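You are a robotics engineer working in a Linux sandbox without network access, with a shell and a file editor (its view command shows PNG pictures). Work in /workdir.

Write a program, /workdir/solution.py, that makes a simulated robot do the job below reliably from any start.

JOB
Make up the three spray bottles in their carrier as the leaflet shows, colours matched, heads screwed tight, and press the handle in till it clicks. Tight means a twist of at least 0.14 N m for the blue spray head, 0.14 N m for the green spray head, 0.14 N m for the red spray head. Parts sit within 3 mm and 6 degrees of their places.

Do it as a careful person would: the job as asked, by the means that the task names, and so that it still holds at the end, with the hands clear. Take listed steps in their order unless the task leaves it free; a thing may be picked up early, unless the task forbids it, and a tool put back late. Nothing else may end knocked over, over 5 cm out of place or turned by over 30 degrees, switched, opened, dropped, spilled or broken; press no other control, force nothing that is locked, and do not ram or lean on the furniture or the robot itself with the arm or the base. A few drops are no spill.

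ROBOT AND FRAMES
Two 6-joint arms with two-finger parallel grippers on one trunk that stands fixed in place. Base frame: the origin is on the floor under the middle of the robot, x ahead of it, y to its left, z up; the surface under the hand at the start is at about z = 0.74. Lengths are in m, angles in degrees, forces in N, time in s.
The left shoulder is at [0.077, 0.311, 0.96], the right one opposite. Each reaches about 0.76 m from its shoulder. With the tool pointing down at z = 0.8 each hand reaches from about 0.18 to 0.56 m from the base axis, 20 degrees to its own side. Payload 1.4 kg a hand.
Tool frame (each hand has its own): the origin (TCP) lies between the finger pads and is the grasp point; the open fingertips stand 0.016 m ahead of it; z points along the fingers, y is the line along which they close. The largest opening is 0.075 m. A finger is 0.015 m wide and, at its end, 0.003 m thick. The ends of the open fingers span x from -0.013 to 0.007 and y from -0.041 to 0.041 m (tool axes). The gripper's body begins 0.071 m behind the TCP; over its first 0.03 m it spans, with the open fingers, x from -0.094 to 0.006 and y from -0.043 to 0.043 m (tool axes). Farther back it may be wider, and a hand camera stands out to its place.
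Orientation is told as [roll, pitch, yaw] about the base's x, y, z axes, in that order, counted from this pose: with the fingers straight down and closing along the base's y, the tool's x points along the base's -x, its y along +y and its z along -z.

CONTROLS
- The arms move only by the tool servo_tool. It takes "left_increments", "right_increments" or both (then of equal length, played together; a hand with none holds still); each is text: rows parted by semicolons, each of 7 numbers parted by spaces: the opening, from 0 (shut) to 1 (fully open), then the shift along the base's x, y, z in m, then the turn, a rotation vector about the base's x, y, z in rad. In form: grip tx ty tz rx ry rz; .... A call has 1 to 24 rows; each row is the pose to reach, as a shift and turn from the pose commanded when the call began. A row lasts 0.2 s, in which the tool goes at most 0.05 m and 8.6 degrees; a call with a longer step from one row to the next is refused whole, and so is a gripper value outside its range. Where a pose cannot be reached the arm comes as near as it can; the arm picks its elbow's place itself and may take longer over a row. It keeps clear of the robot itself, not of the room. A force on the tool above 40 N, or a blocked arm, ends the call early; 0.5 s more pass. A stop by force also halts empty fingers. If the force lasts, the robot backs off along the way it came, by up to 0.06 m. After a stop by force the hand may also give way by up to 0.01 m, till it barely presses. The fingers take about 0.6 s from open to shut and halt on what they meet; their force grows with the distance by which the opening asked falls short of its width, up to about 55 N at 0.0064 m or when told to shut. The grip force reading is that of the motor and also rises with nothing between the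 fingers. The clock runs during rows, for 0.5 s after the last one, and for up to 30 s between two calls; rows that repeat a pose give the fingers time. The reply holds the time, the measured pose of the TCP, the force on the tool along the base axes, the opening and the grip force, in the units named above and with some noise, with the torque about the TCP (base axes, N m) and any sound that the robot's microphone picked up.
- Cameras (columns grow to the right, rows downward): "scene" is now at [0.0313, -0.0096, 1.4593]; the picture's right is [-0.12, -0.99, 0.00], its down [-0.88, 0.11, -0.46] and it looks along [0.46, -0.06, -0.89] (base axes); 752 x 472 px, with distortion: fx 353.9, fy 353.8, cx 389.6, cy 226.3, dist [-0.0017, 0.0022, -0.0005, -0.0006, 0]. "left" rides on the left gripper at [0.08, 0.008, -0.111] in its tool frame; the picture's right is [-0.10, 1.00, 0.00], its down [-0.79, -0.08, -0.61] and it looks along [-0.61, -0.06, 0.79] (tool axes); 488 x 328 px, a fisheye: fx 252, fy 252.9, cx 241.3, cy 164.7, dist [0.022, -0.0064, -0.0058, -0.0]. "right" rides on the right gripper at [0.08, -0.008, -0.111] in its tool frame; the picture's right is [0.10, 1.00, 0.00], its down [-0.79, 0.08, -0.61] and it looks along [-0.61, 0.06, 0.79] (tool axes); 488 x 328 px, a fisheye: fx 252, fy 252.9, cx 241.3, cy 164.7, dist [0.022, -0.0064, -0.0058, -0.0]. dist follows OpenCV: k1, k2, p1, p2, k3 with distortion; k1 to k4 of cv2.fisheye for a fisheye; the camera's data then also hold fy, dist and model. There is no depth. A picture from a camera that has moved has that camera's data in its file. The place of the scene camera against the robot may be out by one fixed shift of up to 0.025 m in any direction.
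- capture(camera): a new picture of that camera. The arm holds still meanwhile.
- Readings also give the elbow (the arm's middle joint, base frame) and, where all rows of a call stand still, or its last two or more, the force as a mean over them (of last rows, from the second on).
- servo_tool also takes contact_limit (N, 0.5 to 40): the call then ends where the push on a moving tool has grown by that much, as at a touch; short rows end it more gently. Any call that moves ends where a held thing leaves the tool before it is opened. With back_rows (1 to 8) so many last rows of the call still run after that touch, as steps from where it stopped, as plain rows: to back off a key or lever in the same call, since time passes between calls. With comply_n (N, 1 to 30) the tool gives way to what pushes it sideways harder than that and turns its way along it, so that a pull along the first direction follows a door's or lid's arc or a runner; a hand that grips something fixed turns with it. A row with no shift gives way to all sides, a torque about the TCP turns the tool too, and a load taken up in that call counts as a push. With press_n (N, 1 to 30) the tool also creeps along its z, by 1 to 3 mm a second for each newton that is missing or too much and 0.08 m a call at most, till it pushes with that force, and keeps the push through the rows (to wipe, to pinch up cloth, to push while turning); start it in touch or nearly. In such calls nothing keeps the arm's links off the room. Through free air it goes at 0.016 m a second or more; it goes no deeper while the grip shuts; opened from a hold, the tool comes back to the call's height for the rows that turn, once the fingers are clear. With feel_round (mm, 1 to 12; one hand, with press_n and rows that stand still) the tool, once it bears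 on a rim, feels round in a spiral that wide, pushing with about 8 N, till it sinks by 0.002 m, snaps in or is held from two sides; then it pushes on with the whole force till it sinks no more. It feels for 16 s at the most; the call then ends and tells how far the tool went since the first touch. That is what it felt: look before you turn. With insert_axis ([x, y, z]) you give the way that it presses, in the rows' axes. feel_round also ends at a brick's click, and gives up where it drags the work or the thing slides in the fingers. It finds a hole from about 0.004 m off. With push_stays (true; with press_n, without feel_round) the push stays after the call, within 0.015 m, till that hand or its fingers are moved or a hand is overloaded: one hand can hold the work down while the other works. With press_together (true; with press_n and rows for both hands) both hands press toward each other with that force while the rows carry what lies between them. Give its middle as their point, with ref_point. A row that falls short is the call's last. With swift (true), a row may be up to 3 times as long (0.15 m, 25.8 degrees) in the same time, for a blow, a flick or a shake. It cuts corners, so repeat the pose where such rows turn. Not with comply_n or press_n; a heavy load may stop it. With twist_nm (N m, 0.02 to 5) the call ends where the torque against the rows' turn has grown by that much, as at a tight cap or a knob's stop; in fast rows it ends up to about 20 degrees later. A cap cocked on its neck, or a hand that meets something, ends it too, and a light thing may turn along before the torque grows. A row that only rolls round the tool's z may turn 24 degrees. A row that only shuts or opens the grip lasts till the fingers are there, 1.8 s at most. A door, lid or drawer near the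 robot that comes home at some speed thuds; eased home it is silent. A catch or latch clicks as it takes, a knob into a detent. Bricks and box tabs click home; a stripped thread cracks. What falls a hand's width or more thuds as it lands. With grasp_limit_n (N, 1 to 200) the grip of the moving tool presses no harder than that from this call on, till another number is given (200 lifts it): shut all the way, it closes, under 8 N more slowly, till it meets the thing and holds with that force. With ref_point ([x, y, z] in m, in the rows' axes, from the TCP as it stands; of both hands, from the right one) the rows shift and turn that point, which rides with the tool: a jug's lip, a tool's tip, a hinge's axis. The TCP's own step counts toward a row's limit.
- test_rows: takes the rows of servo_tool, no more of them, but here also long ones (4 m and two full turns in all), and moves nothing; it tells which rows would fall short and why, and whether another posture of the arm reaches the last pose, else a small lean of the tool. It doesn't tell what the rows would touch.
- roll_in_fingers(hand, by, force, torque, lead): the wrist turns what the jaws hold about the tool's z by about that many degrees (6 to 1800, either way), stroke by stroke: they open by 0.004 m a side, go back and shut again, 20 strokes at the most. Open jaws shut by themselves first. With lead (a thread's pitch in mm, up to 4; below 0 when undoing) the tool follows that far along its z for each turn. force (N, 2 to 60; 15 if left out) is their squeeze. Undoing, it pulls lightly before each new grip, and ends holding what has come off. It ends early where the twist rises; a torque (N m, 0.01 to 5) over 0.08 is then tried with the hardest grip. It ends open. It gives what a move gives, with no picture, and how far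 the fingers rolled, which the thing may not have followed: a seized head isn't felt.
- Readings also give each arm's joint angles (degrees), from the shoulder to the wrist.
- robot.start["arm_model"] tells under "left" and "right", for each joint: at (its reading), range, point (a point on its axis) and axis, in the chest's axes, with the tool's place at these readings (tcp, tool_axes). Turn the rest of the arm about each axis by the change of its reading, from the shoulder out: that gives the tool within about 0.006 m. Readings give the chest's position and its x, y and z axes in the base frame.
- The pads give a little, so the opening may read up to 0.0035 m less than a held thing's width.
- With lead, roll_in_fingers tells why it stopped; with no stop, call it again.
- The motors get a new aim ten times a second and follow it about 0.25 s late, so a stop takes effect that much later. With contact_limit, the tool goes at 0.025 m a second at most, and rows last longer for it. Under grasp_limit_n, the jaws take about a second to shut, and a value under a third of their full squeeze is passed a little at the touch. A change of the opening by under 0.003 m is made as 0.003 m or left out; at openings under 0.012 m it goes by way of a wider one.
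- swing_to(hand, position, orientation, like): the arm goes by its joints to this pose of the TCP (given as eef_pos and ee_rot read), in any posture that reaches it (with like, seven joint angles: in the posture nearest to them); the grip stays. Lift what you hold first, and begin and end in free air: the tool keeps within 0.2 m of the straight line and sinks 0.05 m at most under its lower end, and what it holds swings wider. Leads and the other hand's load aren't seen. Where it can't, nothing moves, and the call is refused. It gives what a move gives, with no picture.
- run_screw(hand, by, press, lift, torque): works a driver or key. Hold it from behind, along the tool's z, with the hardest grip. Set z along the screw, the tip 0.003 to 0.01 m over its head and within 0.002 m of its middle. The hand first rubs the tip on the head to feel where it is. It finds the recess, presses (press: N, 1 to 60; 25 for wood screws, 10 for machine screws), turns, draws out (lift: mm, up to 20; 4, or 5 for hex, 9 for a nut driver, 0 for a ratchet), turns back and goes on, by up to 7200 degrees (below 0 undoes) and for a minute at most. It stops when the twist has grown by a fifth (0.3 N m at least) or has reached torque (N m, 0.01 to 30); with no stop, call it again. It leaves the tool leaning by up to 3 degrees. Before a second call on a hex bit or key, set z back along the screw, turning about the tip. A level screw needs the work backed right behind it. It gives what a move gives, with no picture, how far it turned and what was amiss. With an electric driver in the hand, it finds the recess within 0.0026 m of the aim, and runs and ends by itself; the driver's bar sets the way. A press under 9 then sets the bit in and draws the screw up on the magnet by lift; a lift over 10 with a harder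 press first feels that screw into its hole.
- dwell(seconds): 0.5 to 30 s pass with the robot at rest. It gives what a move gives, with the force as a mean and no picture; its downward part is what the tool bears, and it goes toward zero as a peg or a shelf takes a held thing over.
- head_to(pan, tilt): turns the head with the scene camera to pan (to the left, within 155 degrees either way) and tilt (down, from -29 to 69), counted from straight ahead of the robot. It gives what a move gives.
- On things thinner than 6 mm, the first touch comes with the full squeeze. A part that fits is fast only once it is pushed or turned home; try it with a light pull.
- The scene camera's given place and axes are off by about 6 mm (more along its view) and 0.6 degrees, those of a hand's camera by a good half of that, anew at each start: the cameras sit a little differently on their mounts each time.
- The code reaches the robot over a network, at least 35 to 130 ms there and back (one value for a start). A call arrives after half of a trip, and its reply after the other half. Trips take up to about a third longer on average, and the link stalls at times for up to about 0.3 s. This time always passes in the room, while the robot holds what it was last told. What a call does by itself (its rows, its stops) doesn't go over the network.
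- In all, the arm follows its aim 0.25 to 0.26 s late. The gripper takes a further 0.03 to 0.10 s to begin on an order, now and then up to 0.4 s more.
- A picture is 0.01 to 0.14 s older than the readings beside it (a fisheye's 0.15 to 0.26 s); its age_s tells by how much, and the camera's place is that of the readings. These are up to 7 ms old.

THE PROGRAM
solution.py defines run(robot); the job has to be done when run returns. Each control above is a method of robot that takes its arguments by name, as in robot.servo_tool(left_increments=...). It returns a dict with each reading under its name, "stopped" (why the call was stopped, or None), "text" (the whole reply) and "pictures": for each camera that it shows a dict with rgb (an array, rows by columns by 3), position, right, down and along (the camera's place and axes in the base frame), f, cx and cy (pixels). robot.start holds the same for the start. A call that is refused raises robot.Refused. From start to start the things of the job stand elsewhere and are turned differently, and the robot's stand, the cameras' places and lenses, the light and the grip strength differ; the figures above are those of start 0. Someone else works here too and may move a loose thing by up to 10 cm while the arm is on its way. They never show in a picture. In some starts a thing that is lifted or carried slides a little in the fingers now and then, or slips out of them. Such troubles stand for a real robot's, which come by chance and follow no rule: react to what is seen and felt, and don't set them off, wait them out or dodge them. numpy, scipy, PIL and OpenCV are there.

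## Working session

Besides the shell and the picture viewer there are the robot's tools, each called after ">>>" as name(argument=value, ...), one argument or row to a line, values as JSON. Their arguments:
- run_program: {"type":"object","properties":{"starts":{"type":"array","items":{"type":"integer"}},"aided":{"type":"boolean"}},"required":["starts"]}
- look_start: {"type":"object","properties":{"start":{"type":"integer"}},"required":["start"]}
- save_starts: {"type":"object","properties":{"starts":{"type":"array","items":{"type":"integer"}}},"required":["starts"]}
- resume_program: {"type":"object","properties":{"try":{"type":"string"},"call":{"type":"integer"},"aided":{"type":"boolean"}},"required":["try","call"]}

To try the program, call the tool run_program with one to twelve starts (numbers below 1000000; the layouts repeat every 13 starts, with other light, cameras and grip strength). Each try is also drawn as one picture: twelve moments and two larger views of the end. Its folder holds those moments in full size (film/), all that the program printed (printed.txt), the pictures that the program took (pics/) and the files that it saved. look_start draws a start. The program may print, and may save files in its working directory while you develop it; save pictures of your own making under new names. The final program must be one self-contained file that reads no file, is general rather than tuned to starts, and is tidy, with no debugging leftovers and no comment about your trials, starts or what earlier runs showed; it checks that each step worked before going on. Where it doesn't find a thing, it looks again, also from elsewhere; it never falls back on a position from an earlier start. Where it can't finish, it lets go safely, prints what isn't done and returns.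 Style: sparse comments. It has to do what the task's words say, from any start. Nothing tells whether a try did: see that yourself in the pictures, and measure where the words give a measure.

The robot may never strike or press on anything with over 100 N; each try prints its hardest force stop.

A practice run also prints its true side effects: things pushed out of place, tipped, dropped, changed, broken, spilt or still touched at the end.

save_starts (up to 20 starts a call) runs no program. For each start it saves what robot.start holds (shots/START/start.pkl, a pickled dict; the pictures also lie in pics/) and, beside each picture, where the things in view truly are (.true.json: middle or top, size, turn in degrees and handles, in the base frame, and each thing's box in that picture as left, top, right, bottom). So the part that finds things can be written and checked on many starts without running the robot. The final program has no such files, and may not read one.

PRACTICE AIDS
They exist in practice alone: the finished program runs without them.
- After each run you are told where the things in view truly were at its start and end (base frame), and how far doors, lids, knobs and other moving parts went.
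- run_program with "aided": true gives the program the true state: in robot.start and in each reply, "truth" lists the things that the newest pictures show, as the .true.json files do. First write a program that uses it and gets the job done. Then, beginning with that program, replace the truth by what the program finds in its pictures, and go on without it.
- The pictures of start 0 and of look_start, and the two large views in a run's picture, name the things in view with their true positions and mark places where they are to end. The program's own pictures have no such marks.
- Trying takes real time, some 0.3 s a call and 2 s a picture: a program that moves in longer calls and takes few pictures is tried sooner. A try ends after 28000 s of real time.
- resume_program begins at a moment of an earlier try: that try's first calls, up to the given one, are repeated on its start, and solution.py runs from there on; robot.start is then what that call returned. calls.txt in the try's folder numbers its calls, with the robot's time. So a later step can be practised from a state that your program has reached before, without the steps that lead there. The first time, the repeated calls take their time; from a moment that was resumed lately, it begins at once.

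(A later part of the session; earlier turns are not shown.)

```bash
cd /workdir; ls; ls dev dev/src; wc -l dev/src/*; grep -E 'stroke|rel|!!' runs/030_start2/log.txt | tail -80
```

```text
dev
pics
runs
shots
solution.py
start0
v
dev:
build.sh
cal_004_start1.pkl
cal_004_start15.pkl
cal_004_start2.pkl
cal_004_start3.pkl
dv.py
e1.py
e2.py
e3.py
e4.py
e5.py
ed.py
err.py
err_004_start1.pkl
err_004_start2.pkl
err_004_start3.pkl
ev.py
fr2.py
fric.py
fv.py
gn.py
kfit.py
kfit2.py
kid.py
kin0.py
lay.py
lm.py
mk.sh
ortho.py
q1.py
q2.py
q3.py
q4.py
q5.py
q6.py
q7.py
q8.py
q9.py
resume.json
resume.pkl
rs.py
sfm.py
sfm_004_start1.pkl
sfm_004_start15.pkl
sfm_004_start2.pkl
sfm_004_start3.pkl
shapefit.py
shapefit2.py
sight_028_start2.pkl
sight_028_start5.pkl
sol.py
src
t1.py
t2.py
t3.py
t4.py
t5.py
util.py
why.py
why2.py
wrap.py
x1.py
x10.py
x11.py
x12.py
x13.py
x14.py
x15.py
x16.py
x17.py
x2.py
x3.py
x4.py
x5.py
x6.py
x7.py
x8.py
x9.py
x_base.py

dev/src:
10_geometry.py
20_shapes.py
30_arms.py
40_vision.py
50_planning.py
55_grasps.py
60_cell.py
70_survey.py
80_handling.py
90_job.py
  107 dev/src/10_geometry.py
  152 dev/src/20_shapes.py
  174 dev/src/30_arms.py
  336 dev/src/40_vision.py
  142 dev/src/50_planning.py
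  220 dev/src/55_grasps.py
  202 dev/src/60_cell.py
  197 dev/src/70_survey.py
  191 dev/src/80_handling.py
  187 dev/src/90_job.py
 1908 total
 407  758.1  stroke (L,-40,5) twist 0.07 None {}
 410  761.2  rel 36.0 bottle 46.0 0 carrier -88.0 [0.394, 0.008, 0.769]
 420  787.0  stroke (R,-120,5) twist -0.01 None {}
 423  790.1  rel -81.0 bottle 44.0 0 carrier -88.0 [0.394, 0.008, 0.769]
 432  812.6  stroke (L,-60,5) twist 0.05 None {}
 435  815.7  rel -139.0 bottle 42.0 0 carrier -88.0 [0.394, 0.008, 0.769]
 443  838.3  stroke (R,-110,5) twist 0.02 None {}
 446  841.4  rel 114.0 bottle 40.0 0 carrier -88.0 [0.394, 0.008, 0.769]
 455  863.4  stroke (L,-70,5) twist 0.04 None {}
 458  866.5  rel 46.0 bottle 38.0 0 carrier -88.0 [0.394, 0.008, 0.769]
 468  890.6  stroke (R,-100,5) twist -0.01 None {}
 471  893.7  rel -54.0 bottle 37.0 0 carrier -88.0 [0.394, 0.008, 0.769]
 484  918.7   !! servo_tool {'stopped': 'stopped in row 10 (left hand): the torque grew by the amount asked; the commanded pose is now the measured one', 'stopped in row 10 (left hand)': 'the torque grew by the amount asked; the commanded pose is now the measured one'}
 485  919.8  stroke (L,-50,24) twist -0.01 stopped in row 10 (left hand): the torque grew by the amount asked; the commanded pose is now the measured one {'twist_nm': 0.1}
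 488  924.2  rel -88.0 bottle 38.0 0 carrier -88.0 [0.394, 0.008, 0.769]
 497  936.6   !! servo_tool {'stopped': 'stopped in row 3 (left hand): the torque grew by the amount asked; the commanded pose is now the measured one', 'stopped in row 3 (left hand)': 'the torque grew by the amount asked; the commanded pose is now the measured one'}
 498  937.8  stroke (L,-50,24) twist -0.03 stopped in row 3 (left hand): the torque grew by the amount asked; the commanded pose is now the measured one {'twist_nm': 0.14}
 499  939.6   !! servo_tool {'left hand out of reach, approached as far as the arm can': "row 1 (row 1: the arm can't take that pose from this posture; short by 0.0 m and 3.0 degrees)"}
 501  941.5  rel -93.0 bottle 38.0 0 carrier -88.0 [0.394, 0.008, 0.769]
 517  967.7   !! servo_tool {'stopped': 'stopped in row 2 (left hand): the force on the tool passed its limit at 42 N (the readings are from after the stop); the commanded pose is now the measured one', 'stops so far': '1, the hardest at 42 N', 'stopped in row 2 (left hand)': 'the force on the tool passed its limit at 42 N (th
 518  968.8   !! servo_tool {'stops so far': '1, the hardest at 42 N'}
 518  968.8  stroke (L,-50,24) twist 0.00 stopped in row 2 (left hand): the force on the tool passed its limit at 42 N (the readings are from after the stop); the commanded pose is now the measured one {'twist_nm': 0.18}
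 519  971.0   !! servo_tool {'left hand out of reach, approached as far as the arm can': "row 1 (row 1: the arm can't take that pose from this posture; short by 0.0 m and 3.0 degrees)", 'stops so far': '1, the hardest at 42 N'}
 520  973.0    !! servo_tool {'stops so far': '1, the hardest at 42 N'}
 521  973.0  rel -93.0 bottle 30.0 0 carrier -88.0 [0.394, 0.008, 0.769]
 522  975.0   !! servo_tool {'stops so far': '1, the hardest at 42 N'}
    job.regrip(arm, head, index); job.stroke(arm, angle, push, **k); job.let_go(arm); rel(); return angle
```

```bash
cd /workdir/dev; cat src/10_*.py src/20_*.py src/30_*.py
```

```text
"""Makes up three spray bottles in their carrier with two arms and three cameras.

Poses are 4x4 matrices in the base frame, lengths in metres, angles in degrees.
"""
import math
from itertools import product

import cv2
import numpy as np
from scipy.sparse.csgraph import dijkstra
from scipy.spatial import ConvexHull
from scipy.spatial.distance import cdist
from scipy.spatial.transform import Rotation

MM = 1e-3
DEG = math.pi / 180


class Trouble(Exception):
    """A step did not work; the caller may look again and retry."""


# ---------------------------------------------------------------- geometry

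def turn(axis, angle):
    angle = np.asarray(angle, float) * DEG
    out = np.zeros(angle.shape + (4, 4))
    i, j = (axis + 1) % 3, (axis + 2) % 3
    out[..., axis, axis] = out[..., 3, 3] = 1
    out[..., i, i] = out[..., j, j] = np.cos(angle)
    out[..., j, i] = np.sin(angle)
    out[..., i, j] = -out[..., j, i]
    return out


def rx(angle):
    return turn(0, angle)


def ry(angle):
    return turn(1, angle)


def rz(angle):
    return turn(2, angle)


def shift(x=0.0, y=0.0, z=0.0):
    x, y, z = np.broadcast_arrays(x, y, z)
    out = np.zeros(x.shape + (4, 4)) + np.eye(4)
    out[..., 0, 3], out[..., 1, 3], out[..., 2, 3] = x, y, z
    return out


def inv(pose):
    out = np.zeros_like(pose)
    out[..., :3, :3] = np.swapaxes(pose[..., :3, :3], -1, -2)
    out[..., :3, 3:] = -out[..., :3, :3] @ pose[..., :3, 3:]
    out[..., 3, 3] = 1
    return out


def apply(pose, points):
    return points @ np.swapaxes(pose[..., :3, :3], -1, -2) + pose[..., None, :3, 3]


def pose_of(twist):
    out = np.eye(4)
    out[:3, :3] = cv2.Rodrigues(np.array(twist[3:], float))[0]
    out[:3, 3] = twist[:3]
    return out


def twist_of(pose):
    return np.concatenate([pose[..., :3, 3], Rotation.from_matrix(pose[..., :3, :3]).as_rotvec()], -1)


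def spread(lengths, angles):
    """Standard deviations of a pose, given in mm and degrees."""
    return np.r_[np.ones(3) * lengths * MM, np.ones(3) * angles * DEG]


def norm(vectors):
    return np.sqrt((vectors * vectors).sum(-1))


def unit(vectors):
    return vectors / (norm(vectors)[..., None] + 1e-12)


def wrap(angle):
    return (angle + 180) % 360 - 180


def bearing(vector):
    return np.arctan2(vector[..., 1], vector[..., 0]) / DEG


def lean(pose):
    return math.acos(np.clip(pose[2, 2], -1, 1)) / DEG


def grid(*values):
    return np.array(list(product(*values)), float).T


DOWN = ry(180)


# ---------------------------------------------------------------- shapes of the things, in mm

RED, GREEN, BLUE, DARK, GREY, WHITE, BEIGE, UNKNOWN = range(8)
COLOURS = {RED: 'red', GREEN: 'green', BLUE: 'blue'}


def lathe(*profile, at=(0, 0), sides=24):
    """Corners of a round piece from (radius, height) pairs."""
    angle = np.arange(sides) * 2 * math.pi / sides
    ring = np.c_[np.cos(angle), np.sin(angle)] / (1 - (math.pi / sides) ** 2 / 6)
    return np.vstack([np.c_[ring * radius + at, np.full(sides, z)] for radius, z in profile])


def slab(*profile):
    """Corners of a piece that is symmetric in y from (x, z, width) triples."""
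    return np.array([(x, side * width / 2, z) for x, z, width in profile for side in (-1, 1)])


def loft(*sections):
    """Corners of a piece along x from (x, bottom, top, width, corner radius) sections."""
    angles = np.array([11, 45, 79]) * DEG
    return np.array([(x, side * (width / 2 - radius + radius * math.cos(a)), z + up * radius * (math.sin(a) - 1))
                     for x, bottom, top, width, radius in sections
                     for side, (z, up), a in product((-1, 1), ((bottom, -1), (top, 1)), angles)])


def box(xs, ys, zs):
    return grid(xs, ys, zs).T


class Shape:
    """A union of shaded convex pieces: its planes serve collisions and rays, its edges serve vision."""

    def __init__(self, *pieces, step=3.0):
        planes, edges, self.starts = [], [], []
        for shade, corners in pieces:
            corners = np.asarray(corners, float) * MM
            hull = ConvexHull(corners)
            bounds = np.r_[np.c_[np.eye(3), -corners.max(0)], np.c_[-np.eye(3), corners.min(0)]]
            self.starts.append(sum(map(len, planes)))
            planes.append(np.unique(np.r_[hull.equations, bounds].round(6) + 0.0, axis=0))
            normals = hull.equations[:, :3]
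            for face, k in product(range(len(normals)), range(3)):
                other = hull.neighbors[face, k]
                a, b = corners[np.delete(hull.simplices[face], k)]
                if other > face and normals[face] @ normals[other] < 1 - 1e-7:
                    count = max(1, round(norm(b - a) / MM / step))
                    rest = np.r_[(b - a) / count, normals[face], normals[other], shade]
                    edges += [np.r_[a + (b - a) * (i + .5) / count, rest] for i in range(count)]
        self.planes = np.vstack(planes).astype(np.float32)
        self.shades = np.array([shade for shade, _ in pieces])
        self.points, self.along, self.face_a, self.face_b, shades = np.hsplit(np.array(edges), [3, 6, 9, 12])
        self.edge_shades = shades[:, 0].astype(int)
        vertices = np.vstack([corners for _, corners in pieces]) * MM
        self.corners = box(*zip(vertices.min(0), vertices.max(0)))
        self.centre = self.corners.mean(0)
        self.radius = norm(vertices - self.centre).max()
        self.skin = self.points[np.unique(np.floor(self.points / .009), axis=0, return_index=True)[1]]

    def distance(self, points):
        """A lower bound of the signed distance."""
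        heights = self.planes[:, :3] @ points.T.astype(np.float32) + self.planes[:, 3:]
        return np.maximum.reduceat(heights, self.starts).min(0)

    def cast(self, eye, rays):
        """For each ray, the multiple of it at which it meets the shape, and the shade there."""
        slope = self.planes[:, :3] @ rays.T.astype(np.float32)
        slope[slope == 0] = 1e-12
        cross = -(self.planes[:, :3] @ eye.astype(np.float32) + self.planes[:, 3])[:, None] / slope
        enter = np.maximum.reduceat(np.where(slope < 0, cross, -np.inf), self.starts)
        leave = np.minimum.reduceat(np.where(slope > 0, cross, np.inf), self.starts)
        enter[(enter > leave) | (leave < 0)] = np.inf
        return enter.min(0), self.shades[enter.argmin(0)]


def tube_pieces(z=0):
    return [(WHITE, lathe((3, z), (3, z + 112), sides=12)), (DARK, lathe((4.8, z + 112), (8.6, z + 117), (9.3, z + 122))),
            (DARK, lathe((12, z + 122), (12, z + 124.4))), (DARK, lathe((6.2, z + 124.4), (6.2, z + 137)))]


def bottle_shape(colour, with_tube=False):
    top = tube_pieces(11)[2:] if with_tube else [(GREY, lathe((10, 132.7), (10, 132.75)))]
    return Shape((WHITE, lathe((25.4, 0), (25.9, 13.4))), (colour, lathe((26, 13.4), (26, 89.2))),
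                 (WHITE, lathe((25.9, 89.2), (25.9, 93.5), (21.6, 104.8))), (WHITE, lathe((13, 104.8), (13, 132.7))), *top)


def ring_shape(colour):
    outer, inner = (lathe((radius, 0), (radius, 11)).reshape(2, 24, 3) for radius in (19.9, 14.7))
    sectors = (np.hstack([outer[:, [i - 2, i - 1, i]], inner[:, [i - 2, i]]]).reshape(-1, 3) for i in range(0, 24, 2))
    return Shape(*((colour, corners) for corners in sectors))


def head_shape(colour):
    """The nozzle points along x; the origin is the middle of the collar's rim."""
    waist = (12, 32.4)
    return Shape((colour, lathe((17.2, 0), (17.2, 16.6), waist)),
                 (colour, np.r_[lathe(waist), slab((-20.9, 47.1, 18.6), (20.6, 47.4, 15.9), (-5, 47, 24.8))]),
                 (colour, loft((-30.8, 52, 65.7, 18.4, 4.1), (-19.6, 45.3, 66.8, 23.5, 4.7), (-3.4, 41.5, 67, 24.6, 9),
                               (40.7, 47.4, 66.4, 17.7, 5.5))),
                 (WHITE, loft((40.7, 47.6, 65.1, 16.8, 3.5), (51.4, 47.6, 65.1, 16.8, 3.5))),
                 (WHITE, slab((20.9, 47, 11.5), (33.4, 47, 11.5), (28.8, 22, 11.5), (35.9, 22, 11.5))),
                 (WHITE, slab((28.8, 22, 11.5), (35.9, 22, 11.5), (40.3, 2, 11.5), (43.3, 4, 11.5))))


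OTHER_FACE = shift(z=.011) @ rx(180)
TUBE = Shape(*tube_pieces())
HANDLE = Shape((DARK, lathe((7.1, 0), (7.1, 205))),
               (DARK, lathe((9.3, -41.5), (10.8, -39.5), (10.8, 39.5), (9.3, 41.5))[:, ::-1] + [0, 0, 210]))
WELLS = {RED: rz(-30) @ shift(.058, 0, .005), GREEN: rz(-150) @ shift(.058, 0, .005), BLUE: rz(90) @ shift(.058, 0, .005)}
CARRIER = Shape((GREY, lathe((97, 0), (97, 38), (95, 39.9), sides=48)), (DARK, lathe((7.2, 39.9), (7.2, 40))),
                *((colour, lathe((34.6, 39.9), (34.6, 40), at=well[:2, 3] / MM, sides=48)) for colour, well in WELLS.items()))

# The bench's frame lies on the middle of its board; x points to the leaflet.
BOARD_TOP = .749
FIXTURES = {
    'board': [(BEIGE, box((-260, 260), (-390, 390), (-9, 0)))],
    'tube stand': [(WHITE, box((-25, 25), (165, 340), (0, 45)))],
    'handle stand': [(WHITE, box((-49, 41), (-265, -175), (0, 30)))],
    'rack': [(WHITE, box((-185, -115), (-365, -145), (0, 8)))]
    + [(WHITE, lathe((10.5, 8), (10.5, 20), at=(-150, y), sides=12)) for y in (-330, -255, -180)],
    'leaflet': [(UNKNOWN, slab((68, 0, 420), (165, 266, 420), (175, 266, 420), (200, 0, 420)) + [0, 30, 0])],
    'feeder': [(UNKNOWN, box((-5, 130), (435, 565), (-9, 70)))]}
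BENCH = Shape(*(piece for pieces in FIXTURES.values() for piece in pieces), step=6)
SURROUNDINGS = {
    'table': box((-1000, 1000), (-1500, 1500), (-200, -9)),
    'wall': box((350, 900), (-1500, 1500), (-9, 900)),
    'left clutter': box((-250, 200), (620, 1500), (-9, 60)),
    'right clutter': box((-250, 200), (-1500, -620), (-9, 60)),
    'left leaflet': slab((60, 0, 800), (160, 300, 800), (300, 300, 800), (300, 0, 800)) + [0, 1080, 0],
    'right leaflet': slab((60, 0, 800), (160, 300, 800), (300, 300, 800), (300, 0, 800)) - [0, 1080, 0]}
FLOORS = ('board', 'table')
TUBE_PLACES = [shift(0, y, .005) for y in (.19, .25, .31)]
HANDLE_PLACE = shift(-.005, -.22, .005) @ rz(90)
TRUNK = Shape((UNKNOWN, lathe((50, 700), (50, 1380), sides=8)), (UNKNOWN, box((-200, 175), (-400, 400), (700, 903))), step=500)


class Thing:
    def __init__(self, name, kind, shape, colour=None, pose=None):
        self.name, self.kind, self.shape, self.colour, self.pose = name, kind, shape, colour, pose
        self.seat = None
        self.riders = []

    @property
    def centre(self):
        return apply(self.pose, self.shape.centre)[0]

    def move(self, pose):
        for rider in self.riders:
            rider.move(pose @ inv(self.pose) @ rider.pose)
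        self.pose = pose


# ---------------------------------------------------------------- arms

JOINT_LOW = np.array([-148, -88, 2, -88, 2, -118.])
JOINT_HIGH = np.array([173, 118, 175, 88, 178, 118.])
UPPER_ARM, FOREARM, ELBOW_BEND = .264, math.hypot(.245, .06), math.atan2(.06, .245)
WRIST_TO_TCP = shift(.044, 0, .1663)
LINK_MASSES = ((1, 1.4, (0, 0, .132)), (2, 1.0, (.1225, 0, .03)), (3, .45, (0, 0, -.037)),
               (4, .4, (0, 0, -.02)), (5, .75, (-.036, 0, -.0863)))
SAG = np.array([0, .032, -.007, .381, .206, 0])  # degrees per N m that the readings miss
STIFFNESS = np.array([280, 280, 280, 14, 12, 12.]) * DEG
PLAY = np.array([.115, .03, 0, 0, 0, 0])
LEAD = PLAY + [.04, .12, .1, .27, .3, .29]  # how far a moving joint trails its aim
FULL_OPENING = .075


def finger_balls():
    balls = []
    for z, low, high, thick, count in ((14.5, -6, 7, 3, 3), (10, -9.5, 7.5, 3.6, 4), (5, -13, 8, 4.4, 4),
                                       (0, -17, 8, 5, 5), (-6, -23, 8, 6.5, 5), (-13, -29, 9, 9, 5),
                                       (-21, -37, 9, 11.5, 5), (-30, -47, 10, 16, 4), (-41, -60, 10, 22, 4),
                                       (-53, -82, 10, 29, 4), (-64, -98, 10, 33, 4)):
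        balls += [(x, thick / 2, z, thick / 2) for x in np.linspace(low + thick / 2, high - thick / 2, count)]
    return np.array(balls) * MM


FINGER = finger_balls()
PALM = np.array([(x, y, -80, 18) for x in (-82, -58, -32, -7) for y in (-31, 0, 31)]
                + [(-44, 0, z, 36) for z in (-105, -135, -165, -190)]
                + [(20, 0, -90, 12), (40, 0, -100, 12), (60, 0, -110, 13), (89, 0, -122, 18)]
                + [(89 + x, y, z - 122, 10) for x, z in ((1, 9), (9, -1), (-1, -9), (-9, 1)) for y in (-13, 13)]) * MM
LINK_BALLS = {3: np.array([(0, 0, 0, 45), (0, 0, -40, 42), (42, 0, -74, 36), (35, 0, -30, 36)]) * MM,
              2: np.array([(x, 0, 60 * min(1, x / 60), 42) for x in (0, 40, 80, 120, 160, 200)]) * MM,
              1: np.array([(0, 0, z, 45) for z in (60, 110, 160, 210)]) * MM}


HAND = np.vstack([FINGER, FINGER * [1, -1, 1, 1], PALM])
JAW_SIDE = np.r_[np.ones(len(FINGER)), -np.ones(len(FINGER)), np.zeros(len(PALM))]


def hand_balls(opening):
    """Balls (x, y, z, radius) that fill the gripper."""
    return HAND + np.asarray(opening)[..., None, None] * JAW_SIDE[:, None] * [0, .5, 0, 0]


def moved(pose, balls):
    centres = apply(pose, balls[..., :3])
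    return np.concatenate([centres, np.broadcast_to(balls[..., 3:], centres.shape[:-1] + (1,))], -1)


def read_pose(reply, side):
    pose = shift(*reply[side + '_eef_pos'])
    pose[:3, :3] = Rotation.from_euler('xyz', reply[side + '_ee_rot'], degrees=True).as_matrix()
    return pose @ DOWN


def picture_pose(picture):
    pose = shift(*picture['position'])
    pose[:3, :3] = Rotation.from_matrix(np.c_[picture['right'], picture['down'], picture['along']]).as_matrix()
    return pose


class Arm:
    """Kinematics of one arm. Joint values are the true ones unless they are called readings."""

    ERRORS = np.r_[.3, .5, .5, 4, 4, 4, np.full(3, .02), spread(5, .4)]

    def __init__(self, side, start):
        self.side, self.sign = side, 1 if side == 'right' else -1
        self.base = np.array([.06, -.3 * self.sign, .96])
        self.errors = np.zeros(15)  # joint offsets, shift of the base, camera mount
        self.given_mount = inv(read_pose(start, side)) @ picture_pose(start['pictures'][side])
        self.command = read_pose(start, side)
        self.opening = start[side + '_opening']
        self.jaws = self.opening
        self.held, self.hold = None, None  # the thing in the fingers and its pose in the tool's frame
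        self.grasp = None
        self.lag = np.zeros(6)
        self.way = np.zeros(6)
        self.refused = []  # joint values at which the controller would not go on
        self.play = np.zeros(6)
        self.readings = self.solve(self.command, self.base)
        self.update(start)

    def update(self, reply):
        readings = self.solve(read_pose(reply, self.side), self.base)
        self.play = np.clip(self.play + self.readings - readings, -PLAY, PLAY)
        self.readings = readings
        self.opening = reply[self.side + '_opening']
        self.force = np.array(reply.get(self.side + '_mean force', reply[self.side + '_force']))
        self.torque = np.array(reply[self.side + '_ft_torque'])

    def links(self, q, base=None):
        q = np.moveaxis(q, -1, 0)
        steps = (shift(*(self.base + self.errors[6:9] if base is None else base)) @ rz(self.sign * q[0]),
                 shift(.02) @ ry(q[1]), shift(z=UPPER_ARM) @ ry(q[2] - 90), shift(.245, 0, .06) @ ry(q[3] - 90),
                 shift(z=-.074) @ rx(-self.sign * (q[4] - 90)), rz(-self.sign * q[5]) @ DOWN @ WRIST_TO_TCP)
        frames = [steps[0]]
        for step in steps[1:]:
            frames.append(frames[-1] @ step)
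        return frames

    def tool(self, q):
        return self.links(q)[5]

    def solve(self, pose, base=None):
        """Joint values for tool poses; not a number where the arm is too short."""
        wrist = pose @ inv(WRIST_TO_TCP)
        place = wrist[..., :3, 3] - (self.base + self.errors[6:9] if base is None else base)
        heading = bearing(place)
        m = rz(-heading) @ wrist @ DOWN
        pitch = np.arctan2(m[..., 0, 2], m[..., 2, 2])
        out = np.hypot(place[..., 0], place[..., 1]) - .02 + .074 * np.sin(pitch)
        up = place[..., 2] + .074 * np.cos(pitch)
        with np.errstate(invalid='ignore'):
            elbow = np.arccos((out ** 2 + up ** 2 - UPPER_ARM ** 2 - FOREARM ** 2) / (2 * UPPER_ARM * FOREARM))
        q1 = np.arctan2(out, up) - np.arctan2(FOREARM * np.sin(elbow), UPPER_ARM + FOREARM * np.cos(elbow))
        q2 = elbow + ELBOW_BEND
        q4 = math.pi / 2 + self.sign * np.arcsin(np.clip(m[..., 1, 2], -1, 1))
        q5 = -self.sign * np.arctan2(m[..., 1, 0], m[..., 1, 1])
        return np.stack([self.sign * heading * DEG, q1, q2, pitch + math.pi - q1 - q2, q4, q5], -1) / DEG

    def freedom(self, q):
        """Degrees left to the nearest joint limit, awkward wrist or straight elbow."""
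        readings = q - self.errors[:6]
        low = np.maximum(JOINT_LOW, [-75, -88, 27, -88, 15, -118])
        high = np.minimum(JOINT_HIGH, [100, 118, 175, 88, 165, 118])
        return np.nan_to_num(np.minimum(readings - low, high - readings).min(-1), nan=-99)

    def axes(self, q):
        frames = self.links(q)
        ways = [frames[0][:3, 2] * self.sign, frames[1][:3, 1], frames[2][:3, 1], frames[3][:3, 1],
                frames[4][:3, 0] * -self.sign, frames[5][:3, 2] * self.sign]
        return np.array(ways), np.array([frames[i][:3, 3] for i in (0, 1, 2, 3, 4, 4)]), frames

    def levers(self, q, point):
        """Joint torques for each unit of force and of torque at a point of the tool."""
        ways, places, frames = self.axes(q)
        return np.c_[np.cross(ways, apply(frames[5], point) - places), ways]

    def sag(self, q):
        ways, places, frames = self.axes(q)
        torque = np.zeros(6)
        for link, mass, centre in LINK_MASSES:
            lever = apply(frames[link], np.array(centre)) - places
            torque += 9.81 * mass * (lever[:, 0] * ways[:, 1] - lever[:, 1] * ways[:, 0]) * (np.arange(6) <= link)
        return SAG * torque

    def readings_for(self, q):
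        return q - self.errors[:6] - self.sag(q - self.errors[:6])

    @property
    def q(self):
        return self.readings + self.play + self.errors[:6] + self.sag(self.readings)

    @property
    def pose(self):
        return self.tool(self.q)

    @property
    def mount(self):
        return self.given_mount @ pose_of(self.errors[9:])

    def balls(self, q, opening):
        frames = self.links(q)
        return np.concatenate([moved(frames[5], hand_balls(opening))]
                              + [moved(frames[link], balls) for link, balls in LINK_BALLS.items()], -2)


def padded(balls):
    """An arm's balls with the room that the controller keeps round its links."""
    rank = np.arange(balls.shape[-2])
    return balls + np.outer((rank >= len(HAND)) & (rank < len(HAND) + sum(map(len, LINK_BALLS.values()))), [0, 0, 0, .018])
```

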